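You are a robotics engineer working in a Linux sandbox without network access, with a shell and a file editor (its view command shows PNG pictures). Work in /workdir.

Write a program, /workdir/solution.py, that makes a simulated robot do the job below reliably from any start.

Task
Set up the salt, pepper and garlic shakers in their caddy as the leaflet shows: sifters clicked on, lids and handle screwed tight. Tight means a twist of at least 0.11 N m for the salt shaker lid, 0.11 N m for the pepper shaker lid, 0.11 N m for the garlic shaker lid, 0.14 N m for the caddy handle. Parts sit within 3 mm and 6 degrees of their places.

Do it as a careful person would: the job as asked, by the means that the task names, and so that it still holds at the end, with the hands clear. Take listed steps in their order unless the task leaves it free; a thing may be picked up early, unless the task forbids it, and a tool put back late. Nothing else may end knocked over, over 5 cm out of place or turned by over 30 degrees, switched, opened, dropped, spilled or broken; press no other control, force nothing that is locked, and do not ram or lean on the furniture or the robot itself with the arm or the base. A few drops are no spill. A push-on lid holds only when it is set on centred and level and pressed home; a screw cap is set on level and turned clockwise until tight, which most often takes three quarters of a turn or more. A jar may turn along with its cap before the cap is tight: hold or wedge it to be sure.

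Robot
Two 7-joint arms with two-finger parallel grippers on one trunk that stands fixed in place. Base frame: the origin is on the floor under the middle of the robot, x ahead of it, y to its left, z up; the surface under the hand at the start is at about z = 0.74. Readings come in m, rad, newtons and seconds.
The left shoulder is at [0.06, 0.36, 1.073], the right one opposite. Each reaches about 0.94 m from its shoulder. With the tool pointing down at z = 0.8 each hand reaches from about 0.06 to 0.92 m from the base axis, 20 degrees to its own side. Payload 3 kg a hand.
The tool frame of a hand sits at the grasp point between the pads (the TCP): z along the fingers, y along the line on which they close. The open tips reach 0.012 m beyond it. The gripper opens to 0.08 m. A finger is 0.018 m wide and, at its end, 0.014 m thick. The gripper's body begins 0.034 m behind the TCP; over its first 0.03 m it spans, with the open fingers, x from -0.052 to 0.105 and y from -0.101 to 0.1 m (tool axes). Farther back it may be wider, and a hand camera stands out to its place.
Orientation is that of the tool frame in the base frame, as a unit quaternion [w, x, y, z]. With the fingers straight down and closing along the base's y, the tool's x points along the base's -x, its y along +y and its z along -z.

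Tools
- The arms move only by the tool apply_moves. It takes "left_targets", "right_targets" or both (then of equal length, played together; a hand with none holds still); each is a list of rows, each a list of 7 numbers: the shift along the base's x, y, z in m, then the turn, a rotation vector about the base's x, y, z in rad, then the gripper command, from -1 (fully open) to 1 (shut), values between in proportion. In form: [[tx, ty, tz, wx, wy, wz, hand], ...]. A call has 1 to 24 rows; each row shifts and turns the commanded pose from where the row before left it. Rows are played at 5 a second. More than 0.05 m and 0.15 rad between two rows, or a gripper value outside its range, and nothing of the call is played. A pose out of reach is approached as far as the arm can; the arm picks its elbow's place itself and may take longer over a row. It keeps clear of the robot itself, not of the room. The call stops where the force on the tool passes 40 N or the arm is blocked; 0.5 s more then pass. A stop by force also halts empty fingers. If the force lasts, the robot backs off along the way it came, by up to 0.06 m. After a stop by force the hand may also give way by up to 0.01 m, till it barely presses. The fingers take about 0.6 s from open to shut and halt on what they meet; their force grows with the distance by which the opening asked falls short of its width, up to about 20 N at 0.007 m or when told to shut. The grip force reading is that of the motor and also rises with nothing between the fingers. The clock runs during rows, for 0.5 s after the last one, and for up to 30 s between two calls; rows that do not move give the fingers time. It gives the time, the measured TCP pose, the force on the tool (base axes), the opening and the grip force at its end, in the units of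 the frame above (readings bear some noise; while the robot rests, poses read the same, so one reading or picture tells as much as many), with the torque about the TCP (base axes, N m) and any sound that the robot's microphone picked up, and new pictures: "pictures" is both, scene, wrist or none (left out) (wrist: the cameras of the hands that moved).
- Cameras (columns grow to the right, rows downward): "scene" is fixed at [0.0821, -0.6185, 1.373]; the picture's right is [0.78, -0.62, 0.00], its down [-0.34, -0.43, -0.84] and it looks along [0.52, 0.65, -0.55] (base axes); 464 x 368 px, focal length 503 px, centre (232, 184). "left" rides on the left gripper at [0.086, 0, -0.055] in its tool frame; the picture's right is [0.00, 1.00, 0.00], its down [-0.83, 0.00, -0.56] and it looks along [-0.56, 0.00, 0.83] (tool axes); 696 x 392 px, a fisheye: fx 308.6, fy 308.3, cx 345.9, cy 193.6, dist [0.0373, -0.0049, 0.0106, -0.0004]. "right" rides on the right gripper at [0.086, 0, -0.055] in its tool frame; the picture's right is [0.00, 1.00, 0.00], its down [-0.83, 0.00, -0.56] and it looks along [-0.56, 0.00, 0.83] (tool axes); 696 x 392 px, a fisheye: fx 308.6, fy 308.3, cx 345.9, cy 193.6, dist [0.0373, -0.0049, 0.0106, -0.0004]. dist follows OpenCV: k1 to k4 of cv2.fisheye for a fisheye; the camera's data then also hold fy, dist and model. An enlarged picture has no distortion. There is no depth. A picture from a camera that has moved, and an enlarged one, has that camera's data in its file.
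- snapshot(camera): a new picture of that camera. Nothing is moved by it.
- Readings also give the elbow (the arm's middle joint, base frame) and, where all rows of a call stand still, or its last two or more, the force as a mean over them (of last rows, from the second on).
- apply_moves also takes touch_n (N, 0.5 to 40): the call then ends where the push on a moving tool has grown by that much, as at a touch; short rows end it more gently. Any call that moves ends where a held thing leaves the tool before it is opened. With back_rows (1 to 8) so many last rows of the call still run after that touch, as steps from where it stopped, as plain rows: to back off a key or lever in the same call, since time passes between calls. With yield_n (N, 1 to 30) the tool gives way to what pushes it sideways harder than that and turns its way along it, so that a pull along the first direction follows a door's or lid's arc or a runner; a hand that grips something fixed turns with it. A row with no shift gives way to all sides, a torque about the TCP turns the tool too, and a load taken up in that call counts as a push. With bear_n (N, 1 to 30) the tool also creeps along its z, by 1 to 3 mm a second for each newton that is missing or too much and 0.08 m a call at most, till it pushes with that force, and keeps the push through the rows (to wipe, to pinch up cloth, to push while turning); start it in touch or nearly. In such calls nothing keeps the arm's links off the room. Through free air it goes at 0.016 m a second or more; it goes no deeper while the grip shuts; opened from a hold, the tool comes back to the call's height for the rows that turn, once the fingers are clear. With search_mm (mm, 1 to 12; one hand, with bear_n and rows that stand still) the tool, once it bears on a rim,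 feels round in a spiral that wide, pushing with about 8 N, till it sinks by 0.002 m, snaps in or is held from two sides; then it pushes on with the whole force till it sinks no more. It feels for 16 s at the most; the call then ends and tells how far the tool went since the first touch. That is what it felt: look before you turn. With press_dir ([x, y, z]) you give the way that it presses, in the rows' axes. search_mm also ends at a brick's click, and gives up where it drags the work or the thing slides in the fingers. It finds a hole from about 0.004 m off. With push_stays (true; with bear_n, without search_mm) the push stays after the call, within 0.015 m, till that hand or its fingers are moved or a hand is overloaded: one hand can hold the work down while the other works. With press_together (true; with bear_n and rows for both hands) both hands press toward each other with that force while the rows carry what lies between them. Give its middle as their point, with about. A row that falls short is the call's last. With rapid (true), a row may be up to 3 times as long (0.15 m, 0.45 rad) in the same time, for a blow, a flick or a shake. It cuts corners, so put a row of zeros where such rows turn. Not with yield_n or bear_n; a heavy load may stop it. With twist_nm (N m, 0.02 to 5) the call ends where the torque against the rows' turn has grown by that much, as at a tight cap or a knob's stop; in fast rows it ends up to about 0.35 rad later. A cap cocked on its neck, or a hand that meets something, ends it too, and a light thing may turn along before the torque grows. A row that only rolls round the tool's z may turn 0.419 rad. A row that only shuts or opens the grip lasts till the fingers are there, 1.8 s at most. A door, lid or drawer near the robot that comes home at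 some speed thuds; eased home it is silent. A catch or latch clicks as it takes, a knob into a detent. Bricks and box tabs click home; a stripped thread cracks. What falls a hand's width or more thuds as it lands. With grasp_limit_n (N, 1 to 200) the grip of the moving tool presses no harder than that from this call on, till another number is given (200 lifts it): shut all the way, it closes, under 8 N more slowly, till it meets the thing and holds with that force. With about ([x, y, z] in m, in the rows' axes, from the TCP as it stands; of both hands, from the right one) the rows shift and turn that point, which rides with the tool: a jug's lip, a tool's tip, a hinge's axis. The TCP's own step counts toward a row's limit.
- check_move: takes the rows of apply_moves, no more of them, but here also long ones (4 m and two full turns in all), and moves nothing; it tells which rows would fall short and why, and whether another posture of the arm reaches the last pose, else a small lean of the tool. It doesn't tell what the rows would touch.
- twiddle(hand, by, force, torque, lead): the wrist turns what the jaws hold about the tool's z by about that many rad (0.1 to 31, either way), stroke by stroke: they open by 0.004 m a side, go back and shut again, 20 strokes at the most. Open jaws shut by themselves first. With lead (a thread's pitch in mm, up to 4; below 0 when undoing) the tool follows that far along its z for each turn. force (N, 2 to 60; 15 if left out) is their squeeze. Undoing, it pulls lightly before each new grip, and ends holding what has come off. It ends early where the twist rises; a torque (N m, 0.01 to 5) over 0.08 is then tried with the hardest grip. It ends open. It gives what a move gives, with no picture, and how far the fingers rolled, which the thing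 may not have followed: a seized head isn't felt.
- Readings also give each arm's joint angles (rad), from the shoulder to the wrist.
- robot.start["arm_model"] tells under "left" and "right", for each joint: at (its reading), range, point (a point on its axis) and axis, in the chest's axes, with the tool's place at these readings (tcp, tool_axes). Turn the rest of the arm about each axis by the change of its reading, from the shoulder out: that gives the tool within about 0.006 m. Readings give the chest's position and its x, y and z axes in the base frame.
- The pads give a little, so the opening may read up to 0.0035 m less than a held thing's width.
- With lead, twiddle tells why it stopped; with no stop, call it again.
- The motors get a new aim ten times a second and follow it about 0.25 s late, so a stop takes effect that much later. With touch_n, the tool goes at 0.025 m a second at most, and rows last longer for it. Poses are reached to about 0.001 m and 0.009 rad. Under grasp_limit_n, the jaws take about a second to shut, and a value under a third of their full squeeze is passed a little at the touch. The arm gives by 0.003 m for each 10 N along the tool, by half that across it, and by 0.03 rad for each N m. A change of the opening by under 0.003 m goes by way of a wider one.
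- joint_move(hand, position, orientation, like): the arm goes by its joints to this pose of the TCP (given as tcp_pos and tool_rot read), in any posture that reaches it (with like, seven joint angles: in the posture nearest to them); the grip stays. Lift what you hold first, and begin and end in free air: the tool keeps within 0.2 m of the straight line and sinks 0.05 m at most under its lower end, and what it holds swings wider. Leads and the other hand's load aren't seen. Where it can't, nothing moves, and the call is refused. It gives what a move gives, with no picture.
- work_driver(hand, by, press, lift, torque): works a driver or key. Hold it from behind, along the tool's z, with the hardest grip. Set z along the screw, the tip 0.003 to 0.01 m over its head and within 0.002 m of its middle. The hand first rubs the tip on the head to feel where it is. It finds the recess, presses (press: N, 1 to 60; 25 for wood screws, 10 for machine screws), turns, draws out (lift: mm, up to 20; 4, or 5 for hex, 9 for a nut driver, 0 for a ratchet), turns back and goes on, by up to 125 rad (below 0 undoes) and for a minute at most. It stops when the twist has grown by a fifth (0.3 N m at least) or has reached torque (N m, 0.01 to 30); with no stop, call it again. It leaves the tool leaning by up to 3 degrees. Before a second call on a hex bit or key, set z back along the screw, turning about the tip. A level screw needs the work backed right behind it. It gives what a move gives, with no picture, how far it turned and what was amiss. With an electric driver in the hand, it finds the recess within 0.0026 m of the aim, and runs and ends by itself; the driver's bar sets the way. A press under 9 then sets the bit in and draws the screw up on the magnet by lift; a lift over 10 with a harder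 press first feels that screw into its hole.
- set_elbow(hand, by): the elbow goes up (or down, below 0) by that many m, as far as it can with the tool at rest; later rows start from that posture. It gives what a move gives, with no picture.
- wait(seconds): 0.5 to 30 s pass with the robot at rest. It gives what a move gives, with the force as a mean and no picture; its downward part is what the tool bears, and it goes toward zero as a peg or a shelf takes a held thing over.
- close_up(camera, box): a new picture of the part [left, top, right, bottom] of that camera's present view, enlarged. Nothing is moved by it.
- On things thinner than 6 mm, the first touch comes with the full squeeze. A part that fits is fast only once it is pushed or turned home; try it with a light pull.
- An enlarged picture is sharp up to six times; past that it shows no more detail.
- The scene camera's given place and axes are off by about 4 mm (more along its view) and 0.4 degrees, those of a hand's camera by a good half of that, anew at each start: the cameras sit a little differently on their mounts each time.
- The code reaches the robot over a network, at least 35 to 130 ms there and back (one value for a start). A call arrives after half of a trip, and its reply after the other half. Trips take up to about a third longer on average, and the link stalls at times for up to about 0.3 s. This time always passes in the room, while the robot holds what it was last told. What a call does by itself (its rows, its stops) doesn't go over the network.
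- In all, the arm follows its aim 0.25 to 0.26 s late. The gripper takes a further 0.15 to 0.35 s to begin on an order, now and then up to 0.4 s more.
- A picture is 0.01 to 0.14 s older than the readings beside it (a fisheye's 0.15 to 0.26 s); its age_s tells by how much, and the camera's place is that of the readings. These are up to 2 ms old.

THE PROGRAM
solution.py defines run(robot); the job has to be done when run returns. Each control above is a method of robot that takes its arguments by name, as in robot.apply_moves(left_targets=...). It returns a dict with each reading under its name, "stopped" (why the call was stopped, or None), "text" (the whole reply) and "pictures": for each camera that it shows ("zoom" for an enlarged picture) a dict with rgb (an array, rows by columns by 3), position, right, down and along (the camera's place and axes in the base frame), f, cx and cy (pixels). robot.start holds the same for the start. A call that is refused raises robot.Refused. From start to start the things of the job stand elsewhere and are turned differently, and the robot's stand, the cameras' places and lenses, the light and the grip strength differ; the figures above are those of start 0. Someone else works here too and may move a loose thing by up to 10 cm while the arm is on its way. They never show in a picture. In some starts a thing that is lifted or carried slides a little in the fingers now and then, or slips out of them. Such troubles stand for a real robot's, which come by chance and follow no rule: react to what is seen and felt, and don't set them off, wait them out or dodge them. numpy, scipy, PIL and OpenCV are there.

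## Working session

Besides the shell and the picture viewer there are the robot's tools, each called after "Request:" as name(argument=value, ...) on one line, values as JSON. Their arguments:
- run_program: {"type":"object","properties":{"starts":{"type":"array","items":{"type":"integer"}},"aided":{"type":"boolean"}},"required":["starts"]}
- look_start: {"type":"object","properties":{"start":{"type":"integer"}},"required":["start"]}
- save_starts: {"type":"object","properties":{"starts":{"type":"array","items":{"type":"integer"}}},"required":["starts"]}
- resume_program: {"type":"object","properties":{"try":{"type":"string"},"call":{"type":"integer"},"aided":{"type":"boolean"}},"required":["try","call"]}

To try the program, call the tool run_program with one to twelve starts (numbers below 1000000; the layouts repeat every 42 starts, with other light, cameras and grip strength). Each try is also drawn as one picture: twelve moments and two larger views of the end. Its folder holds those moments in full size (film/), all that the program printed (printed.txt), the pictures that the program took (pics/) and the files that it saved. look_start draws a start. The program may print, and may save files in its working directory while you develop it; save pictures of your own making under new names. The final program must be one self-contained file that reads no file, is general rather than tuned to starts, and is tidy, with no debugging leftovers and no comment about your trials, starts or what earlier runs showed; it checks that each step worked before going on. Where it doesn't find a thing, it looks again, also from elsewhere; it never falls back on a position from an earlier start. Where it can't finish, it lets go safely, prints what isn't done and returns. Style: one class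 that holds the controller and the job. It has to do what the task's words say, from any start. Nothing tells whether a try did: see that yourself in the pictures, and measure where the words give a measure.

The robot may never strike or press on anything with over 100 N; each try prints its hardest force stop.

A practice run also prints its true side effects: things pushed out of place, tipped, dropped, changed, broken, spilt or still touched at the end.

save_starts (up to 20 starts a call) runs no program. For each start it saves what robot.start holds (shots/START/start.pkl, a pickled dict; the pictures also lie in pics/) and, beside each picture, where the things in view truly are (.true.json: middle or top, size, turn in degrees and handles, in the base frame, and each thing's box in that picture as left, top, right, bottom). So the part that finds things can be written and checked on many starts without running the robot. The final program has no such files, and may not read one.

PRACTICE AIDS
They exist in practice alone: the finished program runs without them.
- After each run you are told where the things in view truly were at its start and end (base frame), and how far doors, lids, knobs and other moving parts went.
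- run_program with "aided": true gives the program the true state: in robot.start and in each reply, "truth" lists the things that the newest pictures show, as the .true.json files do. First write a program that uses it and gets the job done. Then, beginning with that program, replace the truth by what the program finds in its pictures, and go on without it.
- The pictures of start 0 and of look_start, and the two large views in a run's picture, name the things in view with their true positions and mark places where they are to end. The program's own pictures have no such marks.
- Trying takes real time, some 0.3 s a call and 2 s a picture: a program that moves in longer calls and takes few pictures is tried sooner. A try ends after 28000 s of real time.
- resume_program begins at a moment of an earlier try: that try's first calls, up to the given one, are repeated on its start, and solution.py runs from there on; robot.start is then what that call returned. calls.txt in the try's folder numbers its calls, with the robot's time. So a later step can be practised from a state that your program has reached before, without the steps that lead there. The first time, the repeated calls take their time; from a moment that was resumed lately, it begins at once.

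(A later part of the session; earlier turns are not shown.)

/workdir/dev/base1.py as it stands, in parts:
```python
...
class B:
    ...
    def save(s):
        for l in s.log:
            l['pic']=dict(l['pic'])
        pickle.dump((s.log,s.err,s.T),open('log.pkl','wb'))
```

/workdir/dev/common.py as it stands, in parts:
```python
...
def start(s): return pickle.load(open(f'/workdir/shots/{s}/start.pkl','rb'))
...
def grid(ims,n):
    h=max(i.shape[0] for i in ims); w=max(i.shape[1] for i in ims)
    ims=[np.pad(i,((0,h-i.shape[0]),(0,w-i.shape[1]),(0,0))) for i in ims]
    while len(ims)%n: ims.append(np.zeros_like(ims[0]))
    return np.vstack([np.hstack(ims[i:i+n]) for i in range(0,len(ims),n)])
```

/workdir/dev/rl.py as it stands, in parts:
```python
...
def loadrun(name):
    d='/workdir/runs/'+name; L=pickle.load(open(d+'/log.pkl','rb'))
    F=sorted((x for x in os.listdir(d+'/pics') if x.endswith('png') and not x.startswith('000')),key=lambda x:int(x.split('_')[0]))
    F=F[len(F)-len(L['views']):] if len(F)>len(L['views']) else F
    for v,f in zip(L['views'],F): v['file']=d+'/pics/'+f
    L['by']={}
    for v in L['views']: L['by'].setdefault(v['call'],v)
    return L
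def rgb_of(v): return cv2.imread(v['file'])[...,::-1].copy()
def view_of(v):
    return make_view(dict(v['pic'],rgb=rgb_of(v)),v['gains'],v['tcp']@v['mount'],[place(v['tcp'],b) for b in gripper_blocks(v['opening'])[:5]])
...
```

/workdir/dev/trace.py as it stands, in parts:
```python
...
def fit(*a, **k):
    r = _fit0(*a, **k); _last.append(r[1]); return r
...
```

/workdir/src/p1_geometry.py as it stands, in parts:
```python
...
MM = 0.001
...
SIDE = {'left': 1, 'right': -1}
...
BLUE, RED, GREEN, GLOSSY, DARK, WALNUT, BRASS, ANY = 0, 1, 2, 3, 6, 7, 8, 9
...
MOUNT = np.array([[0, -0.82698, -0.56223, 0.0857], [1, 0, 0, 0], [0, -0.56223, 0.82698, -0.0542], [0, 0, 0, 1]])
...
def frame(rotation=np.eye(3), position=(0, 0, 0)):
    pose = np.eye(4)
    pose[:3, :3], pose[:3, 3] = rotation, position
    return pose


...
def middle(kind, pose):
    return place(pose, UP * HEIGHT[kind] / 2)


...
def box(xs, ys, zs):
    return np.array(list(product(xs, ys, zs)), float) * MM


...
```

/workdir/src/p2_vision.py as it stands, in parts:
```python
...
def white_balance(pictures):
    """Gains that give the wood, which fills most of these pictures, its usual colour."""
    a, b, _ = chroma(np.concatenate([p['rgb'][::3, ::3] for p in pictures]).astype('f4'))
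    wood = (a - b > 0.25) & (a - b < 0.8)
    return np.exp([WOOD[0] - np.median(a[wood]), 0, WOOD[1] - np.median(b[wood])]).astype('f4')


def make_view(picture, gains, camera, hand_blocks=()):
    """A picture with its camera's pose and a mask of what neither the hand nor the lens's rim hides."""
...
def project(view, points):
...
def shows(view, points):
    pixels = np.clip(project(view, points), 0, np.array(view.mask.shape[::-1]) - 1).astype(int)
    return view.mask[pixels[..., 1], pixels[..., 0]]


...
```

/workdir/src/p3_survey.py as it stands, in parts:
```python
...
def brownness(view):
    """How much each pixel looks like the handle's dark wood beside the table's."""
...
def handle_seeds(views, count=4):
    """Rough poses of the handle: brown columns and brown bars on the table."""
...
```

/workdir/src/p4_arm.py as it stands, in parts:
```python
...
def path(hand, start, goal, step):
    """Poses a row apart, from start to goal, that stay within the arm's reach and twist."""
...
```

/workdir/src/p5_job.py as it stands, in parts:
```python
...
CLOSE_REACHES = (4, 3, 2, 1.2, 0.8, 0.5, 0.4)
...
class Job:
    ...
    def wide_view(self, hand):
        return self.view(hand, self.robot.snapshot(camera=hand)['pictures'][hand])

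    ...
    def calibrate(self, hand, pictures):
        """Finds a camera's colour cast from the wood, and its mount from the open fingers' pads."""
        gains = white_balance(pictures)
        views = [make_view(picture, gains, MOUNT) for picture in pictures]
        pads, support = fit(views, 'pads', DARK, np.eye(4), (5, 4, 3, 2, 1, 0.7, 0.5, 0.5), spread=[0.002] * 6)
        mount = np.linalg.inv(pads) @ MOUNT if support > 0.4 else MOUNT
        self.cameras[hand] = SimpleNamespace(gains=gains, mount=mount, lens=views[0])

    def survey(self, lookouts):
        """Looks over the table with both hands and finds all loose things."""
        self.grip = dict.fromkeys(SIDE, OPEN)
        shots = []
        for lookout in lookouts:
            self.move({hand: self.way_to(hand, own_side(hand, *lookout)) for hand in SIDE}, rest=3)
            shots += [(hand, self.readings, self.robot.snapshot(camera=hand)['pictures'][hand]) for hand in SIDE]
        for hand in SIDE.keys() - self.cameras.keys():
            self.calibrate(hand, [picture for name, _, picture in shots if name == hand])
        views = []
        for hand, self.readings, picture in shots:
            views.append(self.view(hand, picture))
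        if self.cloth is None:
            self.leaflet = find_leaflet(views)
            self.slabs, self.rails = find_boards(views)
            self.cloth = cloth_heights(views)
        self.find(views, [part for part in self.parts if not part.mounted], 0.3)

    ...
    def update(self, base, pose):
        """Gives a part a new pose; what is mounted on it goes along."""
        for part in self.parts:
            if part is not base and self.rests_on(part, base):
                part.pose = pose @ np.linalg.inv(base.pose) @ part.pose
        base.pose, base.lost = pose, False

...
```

```bash
cd /workdir && sed -n 400,760p src/p5*
```

```text
        chosen = []
        for k in np.argsort(-merit):
            if free[k] > radius and all(np.linalg.norm(spots[k] - spot) > 0.09 for spot in chosen):
                chosen.append(spots[k])
        return chosen[:5]

    def standing_goals(self, part):
        return [(0, self.room(part, spot), spins('lid', frame(position=spot))[::3])
                for spot in self.free_spots(part, 0.045)]

    def lying_goals(self, part):
        """Places to lay a part down at, each with the cost of the grasp that would stand it up there."""
        goals = []
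        lying = frame(turn([0, np.pi / 2, 0]))
        for spot in self.free_spots(part, HEIGHT[part.kind] / 2 + 0.015):
            room = self.room(part, spot)
            room.hiding = self.hiding(part)
            for heading in np.arange(8) * np.pi / 4:
                pose = frame(turn(UP * heading)) @ lying
                pose = resting(part.kind, through(pose, UP * HEIGHT[part.kind] / 2, spot))
                extra = min(self.grasp_cost(hand, part, option, grasps(part.kind, -0.8)[0][0], room)
                            for hand in SIDE for option in spins('jar', pose))
                goals += [(extra, room, spins('jar', pose))] * bool(extra < 8)
        return goals

    def plan(self, part, aside=False):
        """The best hand and grasp for a loose part, and the route: the method that gives its goals."""
        part.pose = squared(part.kind, part.pose)
        room = self.room(part, middle(part.kind, part.pose))
        room.hiding = self.hiding(part)
        leans = sorted(np.radians(np.arange(-172.5, 181, 7.5)), key=abs)
        askew = lambda lean, weight: (0.5 + weight * min(lean ** 2, 1)) * (lean != 0)
        routes, seating = [], 0
        if not aside:
            seats = self.seat_goals(part)
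            seating = min(askew(lean, 14) + self.best_release(hand, part, grasps(part.kind, lean)[0][0], seats)[0]
                          for lean in leans[:7] for hand in SIDE)
            routes.append((0, 14, self.seat_goals))
        routes.append((seating + 2.5, 1, self.standing_goals))
        if abs(part.pose[2, 2]) < 0.7:
            routes.append((seating + 7, 1, self.lying_goals))

        @cache
        def picks(hand, lean):
            options = [sorted(((extra + self.grasp_cost(hand, part, part.pose, spin @ grasp, room), spin @ grasp)
                               for spin in spins(part.kind, np.eye(4))), key=first)
                       for grasp, extra in grasps(part.kind, lean)]
            return [option[0] for option in options]

        best = SimpleNamespace(cost=50, hand=None)
        for detour, weight, route in routes:
            goals = route(part) if detour < best.cost else []
            for lean, hand in product(leans if goals else [], SIDE):
                bias = detour + askew(lean, weight)
                for cost, grasp in picks(hand, lean) if bias < best.cost else []:
                    if bias + cost < best.cost:
                        cost += bias + self.best_release(hand, part, grasp, goals)[0]
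                        if cost < best.cost:
                            best = SimpleNamespace(cost=cost, hand=hand, grasp=grasp, route=route)
        return best

    def in_the_way(self, part, cost):
        """The loose part, if there is one, without which this one would cost far less to take to its seat."""
        ends = np.array([middle(part.kind, part.pose), self.seat(part)[:3, 3]])
        gains = [(6, None)]
        for other in self.parts[1:]:
            if other is part or other.mounted or other.lost:
                continue
            if np.linalg.norm(ends - middle(other.kind, other.pose), axis=1).min() < 0.16:
                pose, other.pose = other.pose, None
                gain = cost - self.plan(part).cost
                other.pose = pose
                gains.append((gain - self.plan(other, aside=True).cost if gain > 6 else 0, other))
        return max(gains, key=first)[1]

    def plan_fastening(self, part, pose):
        """The best hand and grasp for a part on its seat: upright, or leaning if it is too far for that."""
        room = self.room(part, middle(part.kind, part.pose))
        for lean in np.radians([0, 12, 17, 22, 27, 32]):
            sweep = np.array([-0.5, 0, 0.5]) * STROKE if lean and part.kind in THREAD else [0]
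            worst = lambda hand, grasp: max(
                self.cost(hand, [pose @ frame(turn(UP * angle)) @ grasp], self.jaws(part), room) for angle in sweep)
            options = [spin @ grasps(part.kind, lean)[0][0] for spin in spins(part.kind, np.eye(4))]
            cost, hand, grasp = min(((worst(hand, grasp), hand, grasp) for hand in SIDE for grasp in options), key=first)
            if cost < 30:
                return hand, grasp
        raise RuntimeError(f'the {part.name} is out of reach')

    # ------------------------------------------------------------ steps

    def approach(self, part, plan, aside):
        """Brings the best hand just above a loose part and measures it. Returns the plan as it is then."""
        views = []
        for _ in range(4):
            hand = plan.hand
            if hand is None:
                part.lost = True
                raise RuntimeError(f'there is no way to grasp the {part.name}')
            self.grip[hand] = self.jaws(part)
            self.come_over(hand, backed(part.pose @ plan.grasp, 0.07))
            before = middle(part.kind, part.pose)
            self.glance(hand)
            views.append(self.close_view(hand, part))
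            self.inspect(part, views[-1:])
            if np.linalg.norm(middle(part.kind, part.pose) - before) > 0.005:
                del views[:-1]
            elif views[1:]:
                self.inspect(part, views)
            plan = self.plan(part, aside)
            if plan.hand == hand:
                near = backed(part.pose @ plan.grasp, 0.07)
                over = raised(near, self.tcp(hand)[2, 3])
                if np.less(differ(self.tcp(hand), over), (0.025, 0.28)).all():
                    self.go(hand, over, near, rest=2)
                    self.inspect(part, [*views, self.close_view(hand, part)])
                    return plan
        raise RuntimeError(f'the {part.name} looks different from each side')

    def pick(self, hand, part, grasp):
        self.reach_for(hand, part, part.pose @ grasp)
        self.set_grip(hand, SHUT)
        tcp = self.tcp(hand)
        if not 0.012 < self.opening(hand) < WIDTH[part.kind] + 0.003:
            self.shunned.append((hand, tcp))
            raise RuntimeError(f'the fingers did not close on the {part.name}')
        taken = np.linalg.inv(tcp) @ part.pose
        self.held = SimpleNamespace(hand=hand, part=part, taken=taken, pose=taken, width=self.opening(hand), origin=tcp)
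        self.go(hand, moved(tcp, UP * 0.03), step=0.015)

    def reach_for(self, hand, part, tcp):
        """Slides the open fingers along a part until they are at tcp."""
        for way in ([backed(tcp, 0.06), backed(tcp, 0.008)], [tcp]):
            stopped = self.move({hand: way}, touch_n=5)
            if stopped and differ(self.tcp(hand), tcp)[0] > 0.003:
                self.shunned.append((hand, tcp))
                raise RuntimeError(f'the fingers met something beside the {part.name}')

    def put(self, route):
        """Takes the held part to the best of its goals and lets it go there."""
        hand, part = self.held.hand, self.held.part
        seating = route == self.seat_goals
        release = None
        for _ in range(8):
            if release is None:
                cost, release = self.best_release(hand, part, np.linalg.inv(self.held.pose), route(part))
                if cost > 30:
                    raise RuntimeError(f'there is no room to put the {part.name} down')
                goal = release @ self.held.pose
                self.come_over(hand, release)
            self.glance(hand)
            seen = self.measure_held()
            if not seen and route != self.lying_goals:
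                raise RuntimeError(f'the {part.name} cannot be made out in the fingers')
            if seating:
                self.measure(hand, part.base)
                goal = self.seat(part) if part.kind in PROFILE else spun_like(part.kind, self.seat(part), goal)
            if part.kind in PROFILE:
                goal = spun_like(part.kind, goal, release @ self.held.pose)
            corrected = goal @ np.linalg.inv(self.held.pose)
            if not np.less(differ(corrected, release), (0.012, 0.2)).all():
                release = None
            elif self.lower(hand, part, corrected, OVERLAP[part.kind] * seating) or not seen:
                self.let_go()
                return
            else:
                self.go(hand, raised(self.tcp(hand), self.cruising(hand, corrected)), rest=2)
        raise RuntimeError(f'the {part.name} does not go into its place')

    def lower(self, hand, part, release, overlap):
        """Lowers the held part until it bears. Tells whether it came down all the way."""
        above = lambda height: moved(release, UP * height)
        self.go(hand, raised(release, self.tcp(hand)[2, 3]), above(overlap + 0.018), step=0.03)
        if not self.move({hand: [above(overlap + 0.005)]}, touch_n=4):
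            self.move({hand: [above(overlap + 0.003), above(-0.004)]}, touch_n=3.5)
        short = self.tcp(hand)[2, 3] - release[2, 3]
        if part.kind == 'sifter' and short < overlap - 0.002 and not self.snapped:
            self.move({hand: [moved(self.tcp(hand), UP * -(short + 0.004))]}, touch_n=10)
            short = self.tcp(hand)[2, 3] - release[2, 3]
        return short < 0.003 or self.snapped

    def let_go(self):
        """Opens the fingers as far as there is room, so that nothing clings to them, and rises."""
        hand, part = self.held.hand, self.held.part
        room = self.room(part, middle(part.kind, part.pose))
        self.held = None
        self.set_grip(hand, min(self.jaws(part) + np.array([0, 0.004, 0.008, 0.012]),
                                key=lambda opening: self.crowding(hand, [self.tcp(hand)], opening, room) - 250 * opening))
        self.rise(hand)

    def rise(self, hand):
        tcp = self.tcp(hand)
        self.move({hand: [raised(moved(tcp, UP * 0.055), self.cruising(hand, tcp))]}, step=0.025, rest=2)

    def check_seated(self, hand, part):
        """Looks at a part that has been put on its base, and notes whether it sits there."""
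        self.measure(hand, *[part.base] * (part.base is not self.caddy), part)
        self.note_seated(part)

    def carry(self, part):
        """Takes a loose part to its seat or to a better place to grasp it at, or first clears its way."""
        plan = self.plan(part)
        obstacle = self.in_the_way(part, plan.cost) if plan.cost > 14 else None
        if obstacle:
            part, plan = obstacle, self.plan(obstacle, aside=True)
        plan = self.approach(part, plan, bool(obstacle))
        self.note_seated(part)
        if part.mounted:
            self.rise(plan.hand)
            return
        self.pick(plan.hand, part, plan.grasp)
        self.put(plan.route)
        if plan.route == self.seat_goals:
            self.check_seated(plan.hand, part)

    def fasten(self, part):
        """Clicks a sifter on, or screws a lid or the handle tight, once it sits on its base."""
        travel = THREAD[part.kind].travel if part.kind in THREAD else 0
        sunk = UP * np.clip(self.misfit(part)[1], -travel, 0)
        hand, grasp = self.plan_fastening(part, moved(self.seat(part), sunk))
        like = self.seat(part)
        tcp = lambda: moved(spun_like(part.kind, self.seat(part), like), sunk) @ grasp
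        self.grip[hand] = self.jaws(part) if travel else 0.01
        self.come_over(hand, backed(tcp(), 0.06))
        self.glance(hand)
        self.measure(hand, part.base)
        if travel:
            self.reach_for(hand, part, tcp())
            done = (self.twiddle if leaning(tcp()) < 0.1 else self.stroke)(hand, part, tcp())
        else:
            done = self.press(hand, moved(tcp(), UP * (HEIGHT[part.kind] - 0.002)))
        self.rise(hand)
        part.pose = moved(self.seat(part), UP * -travel / 2)
        self.check_seated(hand, part)
        part.fast = done and part.mounted and (self.snapped and not travel or self.misfit(part)[1] < 0.001 - travel * 0.7)

    def press(self, hand, tcp):
        """Pushes down with the fingertips, which are to meet a sifter's top at tcp."""
        self.go(hand, raised(tcp, self.tcp(hand)[2, 3]), moved(tcp, UP * 0.01))
        self.move({hand: [moved(tcp, UP * -0.008)]}, touch_n=12)
        if not self.snapped:
            self.move({hand: [moved(self.tcp(hand), UP * -0.005)]}, touch_n=12)
        return True

    def twiddle(self, hand, part, _):
        """Turns a thread with the upright hand. Tells whether it has become tight."""
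        thread = THREAD[part.kind]
        for _ in range(3):
            reply = self.note(self.robot.twiddle(hand=hand, by=12, force=15, torque=thread.torque, lead=thread.lead))
            if reply['stopped']:
                break
        self.grip[hand] = self.opening(hand)
        return 'torque asked for' in (reply['stopped'] or '')

    def stroke(self, hand, part, tcp):
        """Turns a thread with a leaning hand, which swings about the part's axis. Tells whether it has become tight."""
        thread = THREAD[part.kind]
        sink = UP * -thread.lead * MM / (2 * np.pi)
        at = lambda angle: turned(tcp, -UP * (angle - STROKE / 2), tcp[:3, 3])
        angle, halts = STROKE / 2, 0
        for _ in range(30):
            self.go(hand, *[at(a) for a in np.linspace(angle, 0, 9)[1:]])
            self.set_grip(hand, SHUT, thread.squeeze)
            way = [moved(at(a), sink * a) for a in np.linspace(0, STROKE, 17)[1:]]
            stopped = self.move({hand: way}, twist_nm=thread.torque)
            angle = differ(self.tcp(hand), at(0))[1]
            self.set_grip(hand, self.jaws(part) + 0.004)
            halts = halts + 1 if stopped and (angle < 0.4 or not halts) else 0
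            if halts == 2:
                return True
            tcp = moved(tcp, sink * angle)
        return False

    def look_down_on(self, part):
        """Brings the nearer hand's camera to bear on a part's place. Returns that hand."""
        x, y, _ = middle(part.kind, part.pose)
        hand = 'left' if y > 0 else 'right'
        self.grip[hand] = OPEN
        self.come_over(hand, tool((np.clip(x - 0.04, 0.35, 0.72), y, TABLE + 0.24)))
        return hand

    def look_for(self, part):
        """Looks for a part about its last place, then on its seat, and then from all round."""
        part.searches += 1
        if part.pose is not None and part.searches % 2:
            self.glance(self.look_down_on(part))
        if part.lost and part.base:
            part.pose = self.seat(part)
            with suppress(RuntimeError):
                self.inspect(part, [self.close_view(self.look_down_on(part), part)])
        for lookouts in LOOKOUTS[::1 if part.searches < 4 else -1]:
            if part.lost:
                self.survey(lookouts)
        if part.lost:
            raise RuntimeError(f'the {part.name} is nowhere to be seen')

    def put_back(self):
        """Stands the held part on the table, or else lowers it where it was taken from."""
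        try:
            self.rise(self.held.hand)
            self.put(self.standing_goals)
        except RuntimeError:
            if self.held:
                hand, part, origin = self.held.hand, self.held.part, self.held.origin
                self.move({hand: [*self.way_to(hand, origin), moved(origin, UP * 0.04)]})
                self.move({hand: [moved(origin, UP * -0.005)]}, touch_n=3)
                self.let_go()
                part.lost = True

    def withdraw(self):
        """After a setback: puts down what is held and takes the hands up."""
        while self.held:
            with suppress(RuntimeError):
                self.put_back()
        for hand in SIDE:
            tcp = self.tcp(hand)
            if self.grip[hand] == SHUT:
                self.set_grip(hand, min(self.opening(hand) + 0.012, OPEN))
            if tcp[2, 3] < self.cruising(hand, tcp) - 0.005:
                self.move({hand: [backed(tcp, 0.04)]}, step=0.02)
                self.rise(hand)

    def pending(self):
        """The parts that are not yet fast, in the leaflet's order. Of a kind, the one for a far pocket is first."""
        order = -1 if self.caddy.pose is not None and self.caddy.pose[0, 0] > 0.5 else 1
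        return [part for stage in self.stages for part in stage[::order] if not part.fast]

    def advance(self, part):
        """Takes the next step with a part."""
        self.snapped = False
        for thing in (self.caddy, part):
            if thing.lost:
                self.look_for(thing)
        if not part.mounted:
            self.note_seated(part)
        if not part.fast:
            (self.fasten if part.mounted else self.carry)(part)

    def run(self):
        self.survey(LOOKOUTS[0])
        trouble = None
        while self.pending() and self.pending()[0].tries < 14:
            part = self.pending()[0]
            part.tries += 1
            try:
                self.advance(part)
            except (RuntimeError, self.robot.Refused) as setback:
                trouble = setback
                self.withdraw()
        self.move({hand: self.way_to(hand, own_side(hand, *PARKED)) for hand in SIDE})
        if self.pending():
            print(f"Not done: {', '.join(part.name for part in self.pending())}. Last setback: {trouble}.")
        else:
            print('The shakers are in the caddy, the sifters are on, and the lids and the handle are tight.')


def run(robot):
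    Job(robot).run()
```

```bash
cd /workdir && cat dev/t40.py dev/rl.py dev/trace.py dev/sum.sh dev/t33.py dev/t18.py build.sh; ls runs | tail -30; df -h . | tail -1
```

```text
from rl import *
ims=[]
for d in sorted(glob.glob('/workdir/runs/01[35]_*')):
    L=loadrun(os.path.basename(d))
    for h,(g,m) in L['cameras'].items():
        P=[dict(v['pic'],rgb=rgb_of(v)) for v in L['views'][:6] if v['hand']==h]; V=[make_view(p,g,MOUNT) for p in P]
        X,q=fit(V,'pads',DARK,np.eye(4),(5,4,3,2,1,.7,.5,.5),spread=[.002]*6)
        print(os.path.basename(d),h,((m-MOUNT)[:3,3]*1e3).round(1),np.degrees(turn_vector(MOUNT[:3,:3].T@m[:3,:3])).round(2),round(q,2), P[0]['f'], np.round((np.linalg.inv(L['views'][0 if h=='left' else 1]['tcp'])@np.r_[P[0]['position'],1])[:3]*1e3,1))
        if '58' in d:
            for v in V:
                im=np.clip(v.rgb*1.5,0,255).astype('u1')[230:392,220:480]; im=cv2.resize(im,None,fx=2.5,fy=2.5,interpolation=cv2.INTER_CUBIC)
                for u in project(v,place(X,PAD_EDGES[:,:3])): cv2.circle(im,tuple(int(x) for x in np.round((u-[220,230]+.5)*2.5)),1,(255,255,0),-1)
                ims.append(im)
save('a.png',grid([np.hstack(ims[:3]),np.hstack(ims[3:])],1))
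from common import *
import os,time,sys
np.set_printoptions(precision=4,suppress=True,linewidth=200)
for f in sorted(glob.glob('/workdir/src/p*.py')): exec(compile(open(f).read(),f,'exec'))
def loadrun(name):
    d='/workdir/runs/'+name; L=pickle.load(open(d+'/log.pkl','rb'))
    F=sorted((x for x in os.listdir(d+'/pics') if x.endswith('png') and not x.startswith('000')),key=lambda x:int(x.split('_')[0]))
    F=F[len(F)-len(L['views']):] if len(F)>len(L['views']) else F
    for v,f in zip(L['views'],F): v['file']=d+'/pics/'+f
    L['by']={}
    for v in L['views']: L['by'].setdefault(v['call'],v)
    return L
def rgb_of(v): return cv2.imread(v['file'])[...,::-1].copy()
def view_of(v):
    return make_view(dict(v['pic'],rgb=rgb_of(v)),v['gains'],v['tcp']@v['mount'],[place(v['tcp'],b) for b in gripper_blocks(v['opening'])[:5]])
def sheet(L,calls,name='a.png',n=3,h=400):
    ims=[]
    for c in calls:
        im=rgb_of(L['by'][c]); im=cv2.resize(im,(im.shape[1]*h//im.shape[0],h),interpolation=cv2.INTER_AREA)
        cv2.putText(im,str(c),(4,20),0,.6,(255,255,0),2); ims.append(im)
    rows=[np.hstack(ims[i:i+n]) for i in range(0,len(ims),n)]; save(name,grid(rows,1))
def show_fit(view,kind,colour,P,reach=1.5e-3,size=450,pad=1.25,others=NOTHING):
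    im=np.clip(255*(np.clip(view.rgb,0,255)/255)**.8,0,255).astype('u1')
    u=project(view,place(P,np.vstack(blocks(kind)))); c=(u.min(0)+u.max(0))/2; r=(u.max(0)-u.min(0)).max()/2*pad; k=size/2/r
    im=cv2.warpAffine(im,np.float32([[k,0,size/2-k*c[0]],[0,k,size/2-k*c[1]]]),(size,size),flags=cv2.INTER_CUBIC)
    pts,N,o,cl,px,ins=find_edges(view,others,P,outline(kind,colour,view,P),reach)
    pt=lambda X: tuple(int(x) for x in np.round(((project(view,X)-c)*k+size/2)*16))
    for p,n,d,w in zip(pts,N,o,cl):
        cv2.circle(im,pt(p),20,(255,255,0) if w>.5 else (255,0,255),-1,cv2.LINE_AA,4)
        if w>.5: cv2.line(im,pt(p),pt(p+n*d*3),(0,0,0),1,cv2.LINE_AA,4)
    return im


# ======== development trace (not part of the final program)
import pickle, time, traceback
np.set_printoptions(precision=4, suppress=True, linewidth=250)
_F = open('log.txt', 'w'); _T = {}; _V = []; _N = [0]; _J = [None]
def _p(*a): print(*a, file=_F, flush=True)
def _mm(v): return '(' + ' '.join('%.1f' % (x * 1e3) for x in v) + ')'
class _Robot:
    def __init__(s, r):
        s._r = r; s.start = r.start; s.Refused = r.Refused; s.t = r.start['time_s']
        for t in r.start.get('truth') or []: _T[t['name']] = t
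    def __getattr__(s, n):
        def call(**k):
            r = getattr(s._r, n)(**k); _N[0] += 1
            for t in r.get('truth') or []:
                o = _T.get(t['name']); j = _J[0]
                if o and 'centre' in o and np.linalg.norm(np.subtract(o['centre'], t['centre'])) > .006 and j and getattr(j, 'cur', '') != t['name']:
                    _p(f"** #{_N[0]} moved {t['name']} {o['centre']} -> {t['centre']} tilt {o.get('tilt')}->{t.get('tilt')} (last seen #{o.get('call')})")
                _T[t['name']] = dict(t, call=_N[0])
            s.t = r.get('time_s', s.t)
            ex = [l[:90] for l in r['text'].split('\n') if l.startswith(('heard', 'fingers rolled', 'strokes'))] + [l[:200] for l in r['text'].split('\n') if 'short by' in l or 'as far as' in l]
            if n not in ('snapshot', 'close_up'):
                hs = [k['hand']] if 'hand' in k else [h for h in SIDE if h + '_targets' in k]
                if r['stopped'] or ex or 'touch_n' in k or 'twist_nm' in k or n != 'apply_moves':
                    h = hs[0]; _p(f"   #{_N[0]} [{s.t:.0f}] {n[:7]} {h} p{r[h+'_tcp_pos']} F{r[h+'_force']} M{r[h+'_ft_torque']} w{r[h+'_opening']}", (r['stopped'] or '').split(';')[0][:150].replace('the force on the tool changed by as much as was asked', 'touch'), *ex)
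            return r
        return call
def _err(part):
    t = _T.get({'caddy': 'iron caddy'}.get(part.name, part.name))
    if part.pose is None: return 'none'
    out = f"at{_mm(middle(part.kind, part.pose))} t{np.degrees(tilt(part.pose)):.1f}"
    if t and t.get('call', 0) >= _N[0] - 2: out += f" ERR{_mm(middle(part.kind, part.pose) - t['centre'])} tt{t['tilt']} ty{t['yaw']}"
    return out
_last = []
_fit0 = fit
def fit(*a, **k):
    r = _fit0(*a, **k); _last.append(r[1]); return r
def _wrap(name, after=None, before=None):
    f = getattr(Job, name)
    def g(s, *a, **k):
        if before: _p(f"#{_N[0]} [{s.robot.t:.0f}] {name}", before(s, *a))
        t0 = time.process_time(); n0 = len(_last)
        try: r = f(s, *a, **k)
        except RuntimeError as e:
            if not getattr(e, 'seen', 0): e.seen = 1; _p(f"!! #{_N[0]} [{s.robot.t:.0f}] {name}: {e}", 'best %.2f' % max(_last[n0:] + [0]))
            raise
        if after:
            o = after(s, r, *a)
            if o: _p(f"  #{_N[0]} {name}", o, 's%.2f' % max(_last[n0:]) if _last[n0:] else '', '%.1fs' % (time.process_time() - t0) if time.process_time() - t0 > 1 else '')
        return r
    setattr(Job, name, g)
def _plan(s, r, part, *a):
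    if r.hand is None: return 'NONE'
    c = r.cost; r = (r.hand, r.grasp, r.route); T = part.pose @ r[1]
    return f"{part.name} c{c:.1f} {r[0]} {r[2].__name__} h{r[1][2,3]*1e3:.1f} lam{np.degrees(np.arctan2(-r[1][2,0], -r[1][2,2])):.0f} lean{np.degrees(leaning(T)):.0f} tw{twist(r[0],T):.2f} st{stretch(r[0],T):.3f}"
_wrap('advance', before=lambda s, p: setattr(s, 'cur', p.name) or '======== ' + p.name)
_wrap('approach', before=lambda s, p, *a: setattr(s, 'cur', p.name) or p.name)
_wrap('survey', after=lambda s, r, l: '\n' + '\n'.join(f"      {p.name} {'LOST' if p.lost else ''} {_err(p)}" for p in s.parts if not p.mounted))
_wrap('plan', after=_plan)
_wrap('in_the_way', after=lambda s, r, p, c: f'-> {r and r.name}')
_wrap('inspect', after=lambda s, r, p, v: _err(p))
_wrap('refit', after=lambda s, r, p, v: f'{r} {p.name} {_err(p)}')
_wrap('plan_fastening', after=lambda s, r, p, P: f"{r[0]} lean{np.degrees(leaning(P@r[1])):.0f} tw{twist(r[0],P@r[1]):.2f} st{stretch(r[0],P@r[1]):.3f}")
_wrap('measure_held', after=lambda s, r: f"{r} {_err(s.held.part)} tcp-in-part{_mm(np.linalg.inv(s.held.pose)[:3,3])} axis{s.held.pose[:3,2]}")
_wrap('check_seated', after=lambda s, r, h, p: f"{_err(p)} misfit{_mm(s.misfit(p)[:2])} {p.mounted}")
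_wrap('lower', after=lambda s, r, h, p, rel, o: f"{r} off{_mm(s.tcp(h)[:3,3]-rel[:3,3])}")
_wrap('reach_for', after=lambda s, r, h, p, T: f"off{_mm(s.tcp(h)[:3,3]-T[:3,3])}")
_wrap('set_grip', after=lambda s, r, h, o, *a: f"{s.opening(h)}")
_wrap('fasten', after=lambda s, r, p: f"fast {p.fast}")
_wrap('find', after=lambda s, r, v, ps, l: len(v) == 1 and '; '.join(f"{p.name} {'LOST' if p.lost else ''} {_err(p)}" for p in ps))
for _n in ('measure', 'go', 'put', 'pick', 'look_for', 'note', 'put_back'): _wrap(_n)
_view0 = Job.view
def _view(s, hand, picture):
    v = _view0(s, hand, picture)
    _V.append(dict(call=_N[0], hand=hand, tcp=s.tcp(hand), opening=s.opening(hand), mount=s.cameras[hand].mount, gains=s.cameras[hand].gains,
                   pic={k: x for k, x in picture.items() if k != 'rgb'}, parts={p.name: p.pose for p in s.parts}, truth=dict(_T)))
    return v
Job.view = _view
def run(robot):
    job = _J[0] = Job(_Robot(robot)); t0 = time.time()
    try:
        globals().get('experiment', Job.run)(job)
    except Exception:
        _p(traceback.format_exc()); print(traceback.format_exc()[-600:])
    _p('truth', {n: (t['centre'], t.get('tilt'), t.get('yaw')) for n, t in _T.items() if any(w in n for w in ('salt', 'pepper', 'garlic', 'caddy'))})
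    _p('end', job.robot.t, 'cpu %.0f' % time.process_time(), 'wall %.0f' % (time.time() - t0))
    pickle.dump(dict(views=_V, furniture=(job.slabs, job.rails, job.leaflet, job.cloth), cameras={h: (c.gains, c.mount) for h, c in job.cameras.items()}), open('log.pkl', 'wb'))
#!/bin/bash
# sum.sh runprefix : setbacks, moves of other parts
for d in /workdir/runs/$1_start*; do echo "== $(basename $d) $(tail -1 $d/log.txt) lowers-failed $(grep -c 'lower False' $d/log.txt) $(tail -1 $d/printed.txt | cut -c1-40)"; grep '^!!\|^\*\*\|Trace\|short by' $d/log.txt | cut -c1-${2:-170} | head -${3:-14}; done
from rl import *
L=loadrun(sys.argv[1]); C=sorted(L['by'])
sheet(L,[min(C,key=lambda c:abs(c-int(a))) for a in sys.argv[2:]],n=4 if len(sys.argv)>8 else 3)
from lab import *
import sys
for s in (map(int,sys.argv[1:]) if sys.argv[1:] else S):
    log,T,M=load(s)
    V=[l['view'] for l in log if l['tag']=='survey']
    leaf=find_leaflet(V); slabs,rails=find_boards(V); L=solids(leaf); O=solids(leaf+rails)
    t1=time.time(); P=parts_of(T)
    F=search(V,P,[],L,O)
    print('start',s,'%.1fs'%(time.time()-t1),'found',len(F),' '.join('%.2f'%f[0] for f in F))
    for sc,p,q in F:
        t=T[p.name]; e=np.linalg.norm(middle(p.kind,q)-t['centre'])*1e3; dt=np.degrees(tilt(q))-t['tilt']
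        if e>3.5 or abs(dt)>7 or sc<.4: print('   ',p.name,'t',t['tilt'],'score %.2f e %.1f dt %.0f'%(sc,e,dt))
#!/bin/bash
# build.sh [final | extra files...]
cd /workdir
if [ "$1" = final ]; then cat src/p*.py > solution.py; else cat src/p*.py dev/trace.py "$@" > solution.py; fi
python -c "import ast;ast.parse(open('solution.py').read())" && wc -l solution.py
007_start66
008_start0
008_start10
008_start11
008_start16
008_start19
008_start2
008_start23
008_start25
008_start30
008_start34
008_start35
008_start41
009_start0
009_start13
009_start24
010_start13
011_start13
012_start13
013_start10
013_start11
013_start34
013_start35
014_start11
015_start53
015_start58
015_start67
015_start76
015_start77
015_start83
/dev/vda        252G  3.3G   78G   4% /
```

```bash
cd /workdir && ls shots | wc -l && ls shots | head -50 | tr '\n' ' ' && ls shots/0 shots/0/pics && cat dev/common.py | head -40 && OMP_NUM_THREADS=1 python dev/t40.py 2>&1 | tail -22
```

```text
45
0 1 10 11 12 13 14 15 16 17 18 19 2 20 21 22 23 24 25 26 27 28 29 3 30 31 32 33 34 35 36 37 38 39 4 40 41 42 43 5 6 7 8 84 9 shots/0:
pics
start.pkl

shots/0/pics:
000_left.json
000_left.png
000_left.true.json
000_right.json
000_right.png
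000_right.true.json
000_scene.json
000_scene.png
000_scene.true.json
import json,pickle,glob,numpy as np,cv2
def truth(s):
    T={}
    for c in ['scene','left','right']:
        for t in json.load(open(f'/workdir/shots/{s}/pics/000_{c}.true.json'))['things']:
            T.setdefault(t['name'],t)
    return T
def start(s): return pickle.load(open(f'/workdir/shots/{s}/start.pkl','rb'))
def save(n,rgb): cv2.imwrite('/workdir/v/'+n,rgb[...,::-1])
def grid(ims,n):
    h=max(i.shape[0] for i in ims); w=max(i.shape[1] for i in ims)
    ims=[np.pad(i,((0,h-i.shape[0]),(0,w-i.shape[1]),(0,0))) for i in ims]
    while len(ims)%n: ims.append(np.zeros_like(ims[0]))
    return np.vstack([np.hstack(ims[i:i+n]) for i in range(0,len(ims),n)])
013_start10 left [ 1.6 -0.3 -0.6] [-0.02 -0.04 -0.11] 0.91 308.6 [ 85.4  -1.2 -54. ]
013_start10 right [-1.6  0.8  0.9] [0.01 0.07 0.21] 0.93 308.6 [ 85.6  -0.5 -54.2]
013_start11 left [ 0.7 -0.4  1.9] [ 0.02 -0.09 -0.11] 0.88 308.6 [ 86.2  -0.  -54. ]
013_start11 right [-1.   0.5 -0.1] [0.01 0.06 0.15] 0.87 308.6 [ 85.7  -0.2 -54.3]
013_start34 left [ 0.4 -0.   2.4] [ 0.05 -0.09 -0.2 ] 0.91 308.6 [ 86.    1.5 -54.1]
013_start34 right [-4.6 -2.1  5.4] [0.01 0.02 0.13] 0.91 308.6 [ 85.8   0.3 -54. ]
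013_start35 left [-3.5 -1.4  2.2] [ 0.04 -0.01  0.02] 0.94 308.6 [ 84.7   0.4 -54.5]
013_start35 right [1.5 2.4 0.2] [0.01 0.05 0.12] 0.88 308.6 [ 85.4   0.3 -54.4]
015_start53 left [ 0.1 -1.9 -1.3] [ 0.01 -0.05 -0.03] 0.9 308.6 [ 85.    1.  -54.6]
015_start53 right [0.1 3.  3. ] [0.03 0.05 0.05] 0.9 308.6 [ 85.9   0.4 -54.2]
015_start58 left [ 4.8 -0.4 -1.8] [0.   0.08 0.14] 0.5 308.6 [ 85.5  -1.2 -54.3]
015_start58 right [ 0.9 -1.  -0. ] [ 0.   -0.01  0.  ] 0.91 308.6 [ 85.3  -0.4 -54. ]
015_start67 right [-0.8  1.8  1.7] [0.03 0.02 0.08] 0.87 308.6 [ 85.4   0.2 -54.4]
015_start67 left [-1.  -1.3  0.8] [ 0.02 -0.01 -0.04] 0.91 308.6 [ 84.7  -0.1 -54.5]
015_start76 right [ 1.2 -1.1 -1.4] [-0.    0.11  0.26] 0.93 308.6 [ 85.9   0.  -54.2]
015_start76 left [ 1.4 -1.8 -3.2] [ 0.   -0.03 -0.07] 0.95 308.6 [ 86.5   0.1 -54.3]
015_start77 left [-1.4  1.2  1.8] [ 0.01  0.   -0.03] 0.93 308.6 [ 84.7  -0.1 -54.5]
015_start77 right [-0.1  0.9 -0.3] [-0.   -0.04 -0.1 ] 0.86 308.6 [ 85.5   0.2 -54.3]
015_start83 left [ 4.1 -1.7  1.1] [ 0.02 -0.04 -0.09] 0.89 308.6 [ 86.1  -0.5 -54. ]
015_start83 right [-3.3  0.6  3.6] [-0.   -0.11 -0.26] 0.9 308.6 [ 85.7  -0.1 -54.2]
```

```bash
cd /workdir && cat > dev/t41.py <<'E'
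from rl import *
def multi(V):
    seeds=[frame(position=MOUNT[:3,:3]@np.array(s)*MM) for s in [(0,0,0)]+list(product((0,),(-3.5,3.5),(-4,4)))+[(3.5,0,0),(-3.5,0,0)]]
    return [fit(V,'pads',DARK,s,(4,3,2,1,.7,.5,.5),spread=[.003]*3+[.002]*3) for s in seeds]
def rep(name,V):
    t=time.time(); F=multi(V); X,q=max(F,key=lambda r:r[1]); m=np.linalg.inv(X)@MOUNT
    print(name,(MOUNT[:3,:3].T@(m-MOUNT)[:3,3]*1e3).round(1),' '.join('%.2f'%f[1] for f in F),'%.1fs'%(time.time()-t))
for d in sorted(glob.glob('/workdir/runs/015_*58')):
    L=loadrun(os.path.basename(d))
    for h,(g,m) in L['cameras'].items():
        P=[dict(v['pic'],rgb=rgb_of(v)) for v in L['views'][:6] if v['hand']==h]; V=[make_view(p,g,MOUNT) for p in P]
        rep(os.path.basename(d)+h,V)
for s in sorted(map(int,os.listdir('/workdir/shots'))):
    S=start(s)
    for h in SIDE:
        p=S['pictures'][h]; rep(f'{s} {h}',[make_view(p,white_balance([p]),MOUNT)])
E
OMP_NUM_THREADS=1 python dev/t41.py 2>&1 | tail -95
```

```text
015_start58left [4.2 0.9 3.9] 0.50 0.88 0.50 0.88 0.50 0.50 0.88 0.1s
015_start58right [-1.  -0.8 -0.6] 0.91 0.91 0.91 0.91 0.91 0.91 0.91 0.1s
0 left [-1.2  0.6  0.3] 0.84 0.84 0.84 0.84 0.84 0.84 0.84 0.0s
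0 right [ 0.8 -0.1 -1.4] 0.89 0.89 0.89 0.89 0.89 0.89 0.89 0.0s
1 left [1.4 0.1 1.9] 0.87 0.87 0.19 0.87 0.87 0.45 0.87 0.0s
1 right [1.  0.8 0.2] 0.89 0.89 0.89 0.89 0.89 0.89 0.89 0.0s
2 left [ 2.6  0.2 -0.3] 0.80 0.80 0.36 0.80 0.80 0.17 0.80 0.0s
2 right [ 0.2  0.2 -0.4] 0.80 0.80 0.80 0.80 0.80 0.80 0.80 0.0s
3 left [ 2.9 -2.8  0.4] 0.89 0.89 0.13 0.89 0.89 0.46 0.89 0.1s
3 right [ 0.7 -1.3  1.8] 0.85 0.85 0.25 0.85 0.85 0.32 0.85 0.1s
4 left [-0.   1.5  1.3] 0.89 0.89 0.89 0.89 0.89 0.89 0.89 0.0s
4 right [ 1.7 -0.4  1.4] 0.89 0.89 0.24 0.89 0.89 0.47 0.89 0.1s
5 left [ 0.8 -2.2 -5.6] 0.89 0.32 0.89 0.25 0.89 0.89 0.58 0.0s
5 right [1.7 2.5 1.8] 0.89 0.89 0.43 0.22 0.45 0.44 0.89 0.0s
6 left [ 0.5  0.9 -2.9] 0.89 0.89 0.89 0.18 0.89 0.89 0.89 0.0s
6 right [ 0.4 -0.2  2.5] 0.85 0.85 0.20 0.85 0.85 0.50 0.85 0.0s
7 left [-0.2 -1.2 -1.6] 0.88 0.88 0.88 0.88 0.88 0.88 0.88 0.0s
7 right [0.4 0.1 1.6] 0.87 0.87 0.45 0.87 0.87 0.87 0.87 0.0s
8 left [-0.6  0.1  1.1] 0.89 0.89 0.29 0.89 0.89 0.89 0.89 0.0s
8 right [ 3.2 -2.8  4.7] 0.36 0.23 0.33 0.89 0.49 0.36 0.89 0.0s
9 left [ 1.6  2.  -1.3] 0.84 0.84 0.84 0.84 0.34 0.36 0.84 0.0s
9 right [ 0.4 -1.7 -1.2] 0.82 0.82 0.82 0.82 0.82 0.82 0.82 0.0s
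10 left [-0.3 -1.  -1.4] 0.89 0.89 0.89 0.89 0.89 0.89 0.89 0.1s
10 right [0.8 0.8 1.6] 0.88 0.88 0.88 0.88 0.88 0.46 0.88 0.0s
11 left [-0.4 -1.7  1.2] 0.89 0.89 0.14 0.89 0.89 0.89 0.89 0.1s
11 right [0.5 0.8 0.5] 0.84 0.84 0.84 0.84 0.84 0.84 0.84 0.0s
12 left [-1.6  1.3 -5.7] 0.80 0.42 0.81 0.14 0.80 0.80 0.43 0.0s
12 right [-0.9  0.5  0.7] 0.82 0.82 0.82 0.82 0.82 0.82 0.82 0.0s
13 left [ 2.4 -0.5 -1.2] 0.84 0.84 0.20 0.84 0.84 0.84 0.84 0.0s
13 right [0.1 0.3 1.2] 0.89 0.89 0.89 0.89 0.89 0.89 0.89 0.0s
14 left [-0.4 -0.6 -0.8] 0.86 0.86 0.86 0.86 0.86 0.86 0.86 0.0s
14 right [ 0.5 -1.7 -0.1] 0.89 0.89 0.41 0.89 0.89 0.89 0.89 0.0s
15 left [-0.  -1.7  3.3] 0.88 0.88 0.14 0.88 0.88 0.38 0.88 0.0s
15 right [ 3.3 -0.2  0.3] 0.89 0.89 0.23 0.89 0.48 0.33 0.89 0.0s
16 left [0.9 2.5 0.8] 0.81 0.81 0.81 0.28 0.81 0.81 0.81 0.0s
16 right [-1.9  0.9 -1. ] 0.88 0.88 0.88 0.88 0.88 0.88 0.88 0.0s
17 left [1.6 2.  0.3] 0.88 0.88 0.88 0.24 0.88 0.42 0.88 0.0s
17 right [ 0.8 -3.4 -2. ] 0.81 0.33 0.24 0.82 0.81 0.49 0.81 0.0s
18 left [ 0.8 -0.4 -1.2] 0.82 0.82 0.82 0.82 0.82 0.82 0.82 0.0s
18 right [-2.2  1.6 -0.6] 0.89 0.89 0.89 0.30 0.89 0.89 0.48 0.0s
19 left [-0.9 -2.9 -0.3] 0.85 0.85 0.31 0.85 0.85 0.85 0.85 0.0s
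19 right [1.5 0.3 0.1] 0.80 0.80 0.80 0.80 0.80 0.80 0.80 0.0s
20 left [-0.2 -0.7  0.3] 0.86 0.86 0.86 0.86 0.86 0.86 0.86 0.0s
20 right [-1.1  0.5 -1. ] 0.85 0.85 0.85 0.85 0.85 0.85 0.85 0.0s
21 left [0.  0.7 3.7] 0.88 0.88 0.12 0.88 0.88 0.45 0.88 0.0s
21 right [ 0.9  0.  -4.9] 0.86 0.46 0.86 0.12 0.86 0.46 0.86 0.0s
22 left [ 1.2  0.2 -0.6] 0.80 0.80 0.80 0.80 0.80 0.80 0.80 0.0s
22 right [0.8 0.5 1.9] 0.89 0.89 0.30 0.89 0.89 0.50 0.89 0.0s
23 left [-0.9 -0.1 -0.3] 0.89 0.89 0.89 0.89 0.89 0.89 0.89 0.0s
23 right [ 1.2  0.  -1.4] 0.89 0.89 0.89 0.89 0.89 0.32 0.89 0.0s
24 left [ 1.5  0.1 -1.9] 0.80 0.80 0.80 0.80 0.80 0.80 0.80 0.0s
24 right [1.6 0.4 4.1] 0.89 0.89 0.18 0.89 0.53 0.54 0.89 0.0s
25 left [1.1 0.8 1.3] 0.89 0.89 0.89 0.89 0.89 0.40 0.89 0.0s
25 right [-0.9 -1.   0.8] 0.84 0.84 0.29 0.84 0.84 0.84 0.84 0.0s
26 left [ 1.5  0.2 -0.1] 0.82 0.82 0.82 0.82 0.82 0.82 0.82 0.0s
26 right [-1.7 -1.1 -1. ] 0.87 0.87 0.20 0.87 0.87 0.87 0.87 0.0s
27 left [-0.1  0.3 -0.3] 0.89 0.89 0.89 0.89 0.89 0.89 0.89 0.0s
27 right [-0.9  0.1 -0.5] 0.89 0.89 0.89 0.89 0.89 0.89 0.89 0.0s
28 left [-0.3 -0.4  1.6] 0.85 0.85 0.17 0.85 0.84 0.85 0.85 0.0s
28 right [2.9 1.3 1.5] 0.83 0.83 0.48 0.25 0.45 0.21 0.83 0.0s
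29 left [-2.  -2.  -0.4] 0.82 0.82 0.82 0.82 0.82 0.82 0.82 0.0s
29 right [ 0.4 -2.  -2.4] 0.77 0.77 0.77 0.77 0.77 0.77 0.77 0.0s
30 left [-1.9  0.7  5.9] 0.83 0.83 0.23 0.83 0.41 0.83 0.42 0.0s
30 right [-0.   0.7 -1.3] 0.89 0.89 0.89 0.24 0.89 0.89 0.89 0.0s
31 left [ 1.1  0.5 -3.2] 0.89 0.89 0.89 0.89 0.89 0.89 0.89 0.0s
31 right [1.7 0.3 2.1] 0.89 0.89 0.23 0.89 0.89 0.47 0.89 0.0s
32 left [ 0.4 -1.5  7.5] 0.28 0.19 0.26 0.89 0.43 0.43 0.61 0.0s
32 right [-1.6  2.8  2.2] 0.85 0.85 0.85 0.85 0.85 0.85 0.85 0.0s
33 left [-1.2  1.5 -1.2] 0.86 0.86 0.86 0.38 0.86 0.86 0.86 0.0s
33 right [ 0.5 -1.  -0.6] 0.79 0.80 0.79 0.79 0.79 0.79 0.79 0.0s
34 left [ 0.  -1.8  1.7] 0.85 0.85 0.18 0.85 0.85 0.85 0.85 0.0s
34 right [-2.1  0.8  7.1] 0.89 0.89 0.17 0.89 0.64 0.45 0.89 0.0s
35 left [-1.4  1.6  3.8] 0.89 0.89 0.21 0.89 0.89 0.89 0.44 0.0s
35 right [ 2.4 -1.3 -0.7] 0.87 0.87 0.23 0.87 0.87 0.17 0.87 0.0s
36 left [ 0.6  0.6 -4.7] 0.89 0.89 0.89 0.17 0.89 0.89 0.89 0.0s
36 right [ 0.3 -1.8  2.3] 0.89 0.89 0.14 0.89 0.89 0.54 0.89 0.0s
37 left [ 0.2 -0.1  0.1] 0.84 0.84 0.84 0.84 0.84 0.84 0.84 0.0s
37 right [ 2.8  0.3 -2.1] 0.87 0.50 0.87 0.50 0.87 0.29 0.87 0.0s
38 left [ 0.  -0.8 -1. ] 0.89 0.89 0.89 0.89 0.89 0.89 0.89 0.0s
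38 right [ 2.2 -0.5 -2.7] 0.85 0.39 0.85 0.17 0.85 0.39 0.85 0.0s
39 left [ 2.2  1.9 -3.8] 0.86 0.86 0.86 0.21 0.86 0.20 0.86 0.0s
39 right [-0.3 -0.8  1.1] 0.89 0.89 0.89 0.89 0.89 0.89 0.89 0.0s
40 left [ 4.5  0.  -7.8] 0.85 0.85 0.85 0.19 0.85 0.19 0.85 0.0s
40 right [-0.7  0.6  0.1] 0.86 0.86 0.86 0.86 0.86 0.86 0.86 0.0s
41 left [ 0.4 -1.5  3.8] 0.87 0.87 0.19 0.87 0.87 0.41 0.87 0.0s
41 right [-1.3  1.2 -1.6] 0.89 0.89 0.89 0.18 0.89 0.89 0.89 0.0s
42 left [-1.1  1.4  2.6] 0.89 0.89 0.89 0.89 0.89 0.89 0.89 0.0s
42 right [ 3.  -0.8  0.6] 0.89 0.89 0.19 0.89 0.50 0.37 0.89 0.0s
43 left [-0.1  0.7 -6.3] 0.89 0.38 0.89 0.15 0.89 0.89 0.37 0.0s
43 right [-2.2  0.8  2.1] 0.80 0.80 0.81 0.80 0.80 0.80 0.81 0.0s
84 left [-0.3  0.8  1. ] 0.87 0.87 0.87 0.87 0.87 0.87 0.87 0.0s
84 right [0.1 0.7 0.6] 0.89 0.89 0.89 0.89 0.89 0.89 0.89 0.0s
```

```bash
cd /workdir && python - <<'E'
p='src/p5_job.py'; s=open(p).read()
old=s[s.index("        pads, support = fit(views, 'pads'"):s.index("    def survey(self")]
new='''        seeds = [frame(position=MOUNT[:3, :3] @ shift) for shift in box((-4, 0, 4), (-4, 0, 4), (-6, 0, 6))]
        fits = [fit(views, 'pads', DARK, seed, CLOSE_REACHES, spread=[0.003] * 3 + [0.002] * 3) for seed in seeds]
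        pads = max(fits, key=itemgetter(1))[0]
        self.cameras[hand] = SimpleNamespace(gains=gains, mount=np.linalg.inv(pads) @ MOUNT, lens=views[0])

'''
open(p,'w').write(s.replace(old,new))
E
cat > dev/t42.py <<'E'
from rl import *
L=loadrun(sys.argv[1]); V=[view_of(v) for v in L['views'][:6]]
T={}
for v in L['views'][:12]: T.update(v['truth'])
t=T['caddy handle']; print({k:x for k,x in t.items() if k!='box'})
c=np.array(t['centre'])
S=handle_seeds(V)
print([ (np.round(middle('handle',s)-c,3)*1e3).tolist() for s in S[:4]+S[4::6]])
ims=[]
for v in V:
    u=project(v,c).astype(int)
    if shows(v,c):
        b=brownness(v); im=np.hstack([cv2.getRectSubPix(np.clip(x,0,255).astype('u1'),(140,140),tuple(map(float,u))) for x in (v.rgb,np.dstack([b*255]*3))])
        ims.append(cv2.resize(im,None,fx=2.5,fy=2.5,interpolation=cv2.INTER_CUBIC))
save('a.png',grid(ims,2))
E
OMP_NUM_THREADS=1 python dev/t42.py 015_start67
```

```text
{'name': 'caddy handle', 'centre': [0.456, -0.19, 0.754], 'size': [0.03, 0.03, 0.123], 'yaw': -95.0, 'tilt': 89, 'foot_top_z': [0.733, 0.776], 'call': 23}
[[119.0, 330.0, 49.0], [74.0, 80.0, 49.0], [439.0, 225.0, 49.0], [159.0, 330.0, 49.0], [369.0, 99.0, 1.0], [369.0, 69.0, 1.0], [374.0, 129.0, 1.0], [369.0, 39.0, 1.0]]
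```

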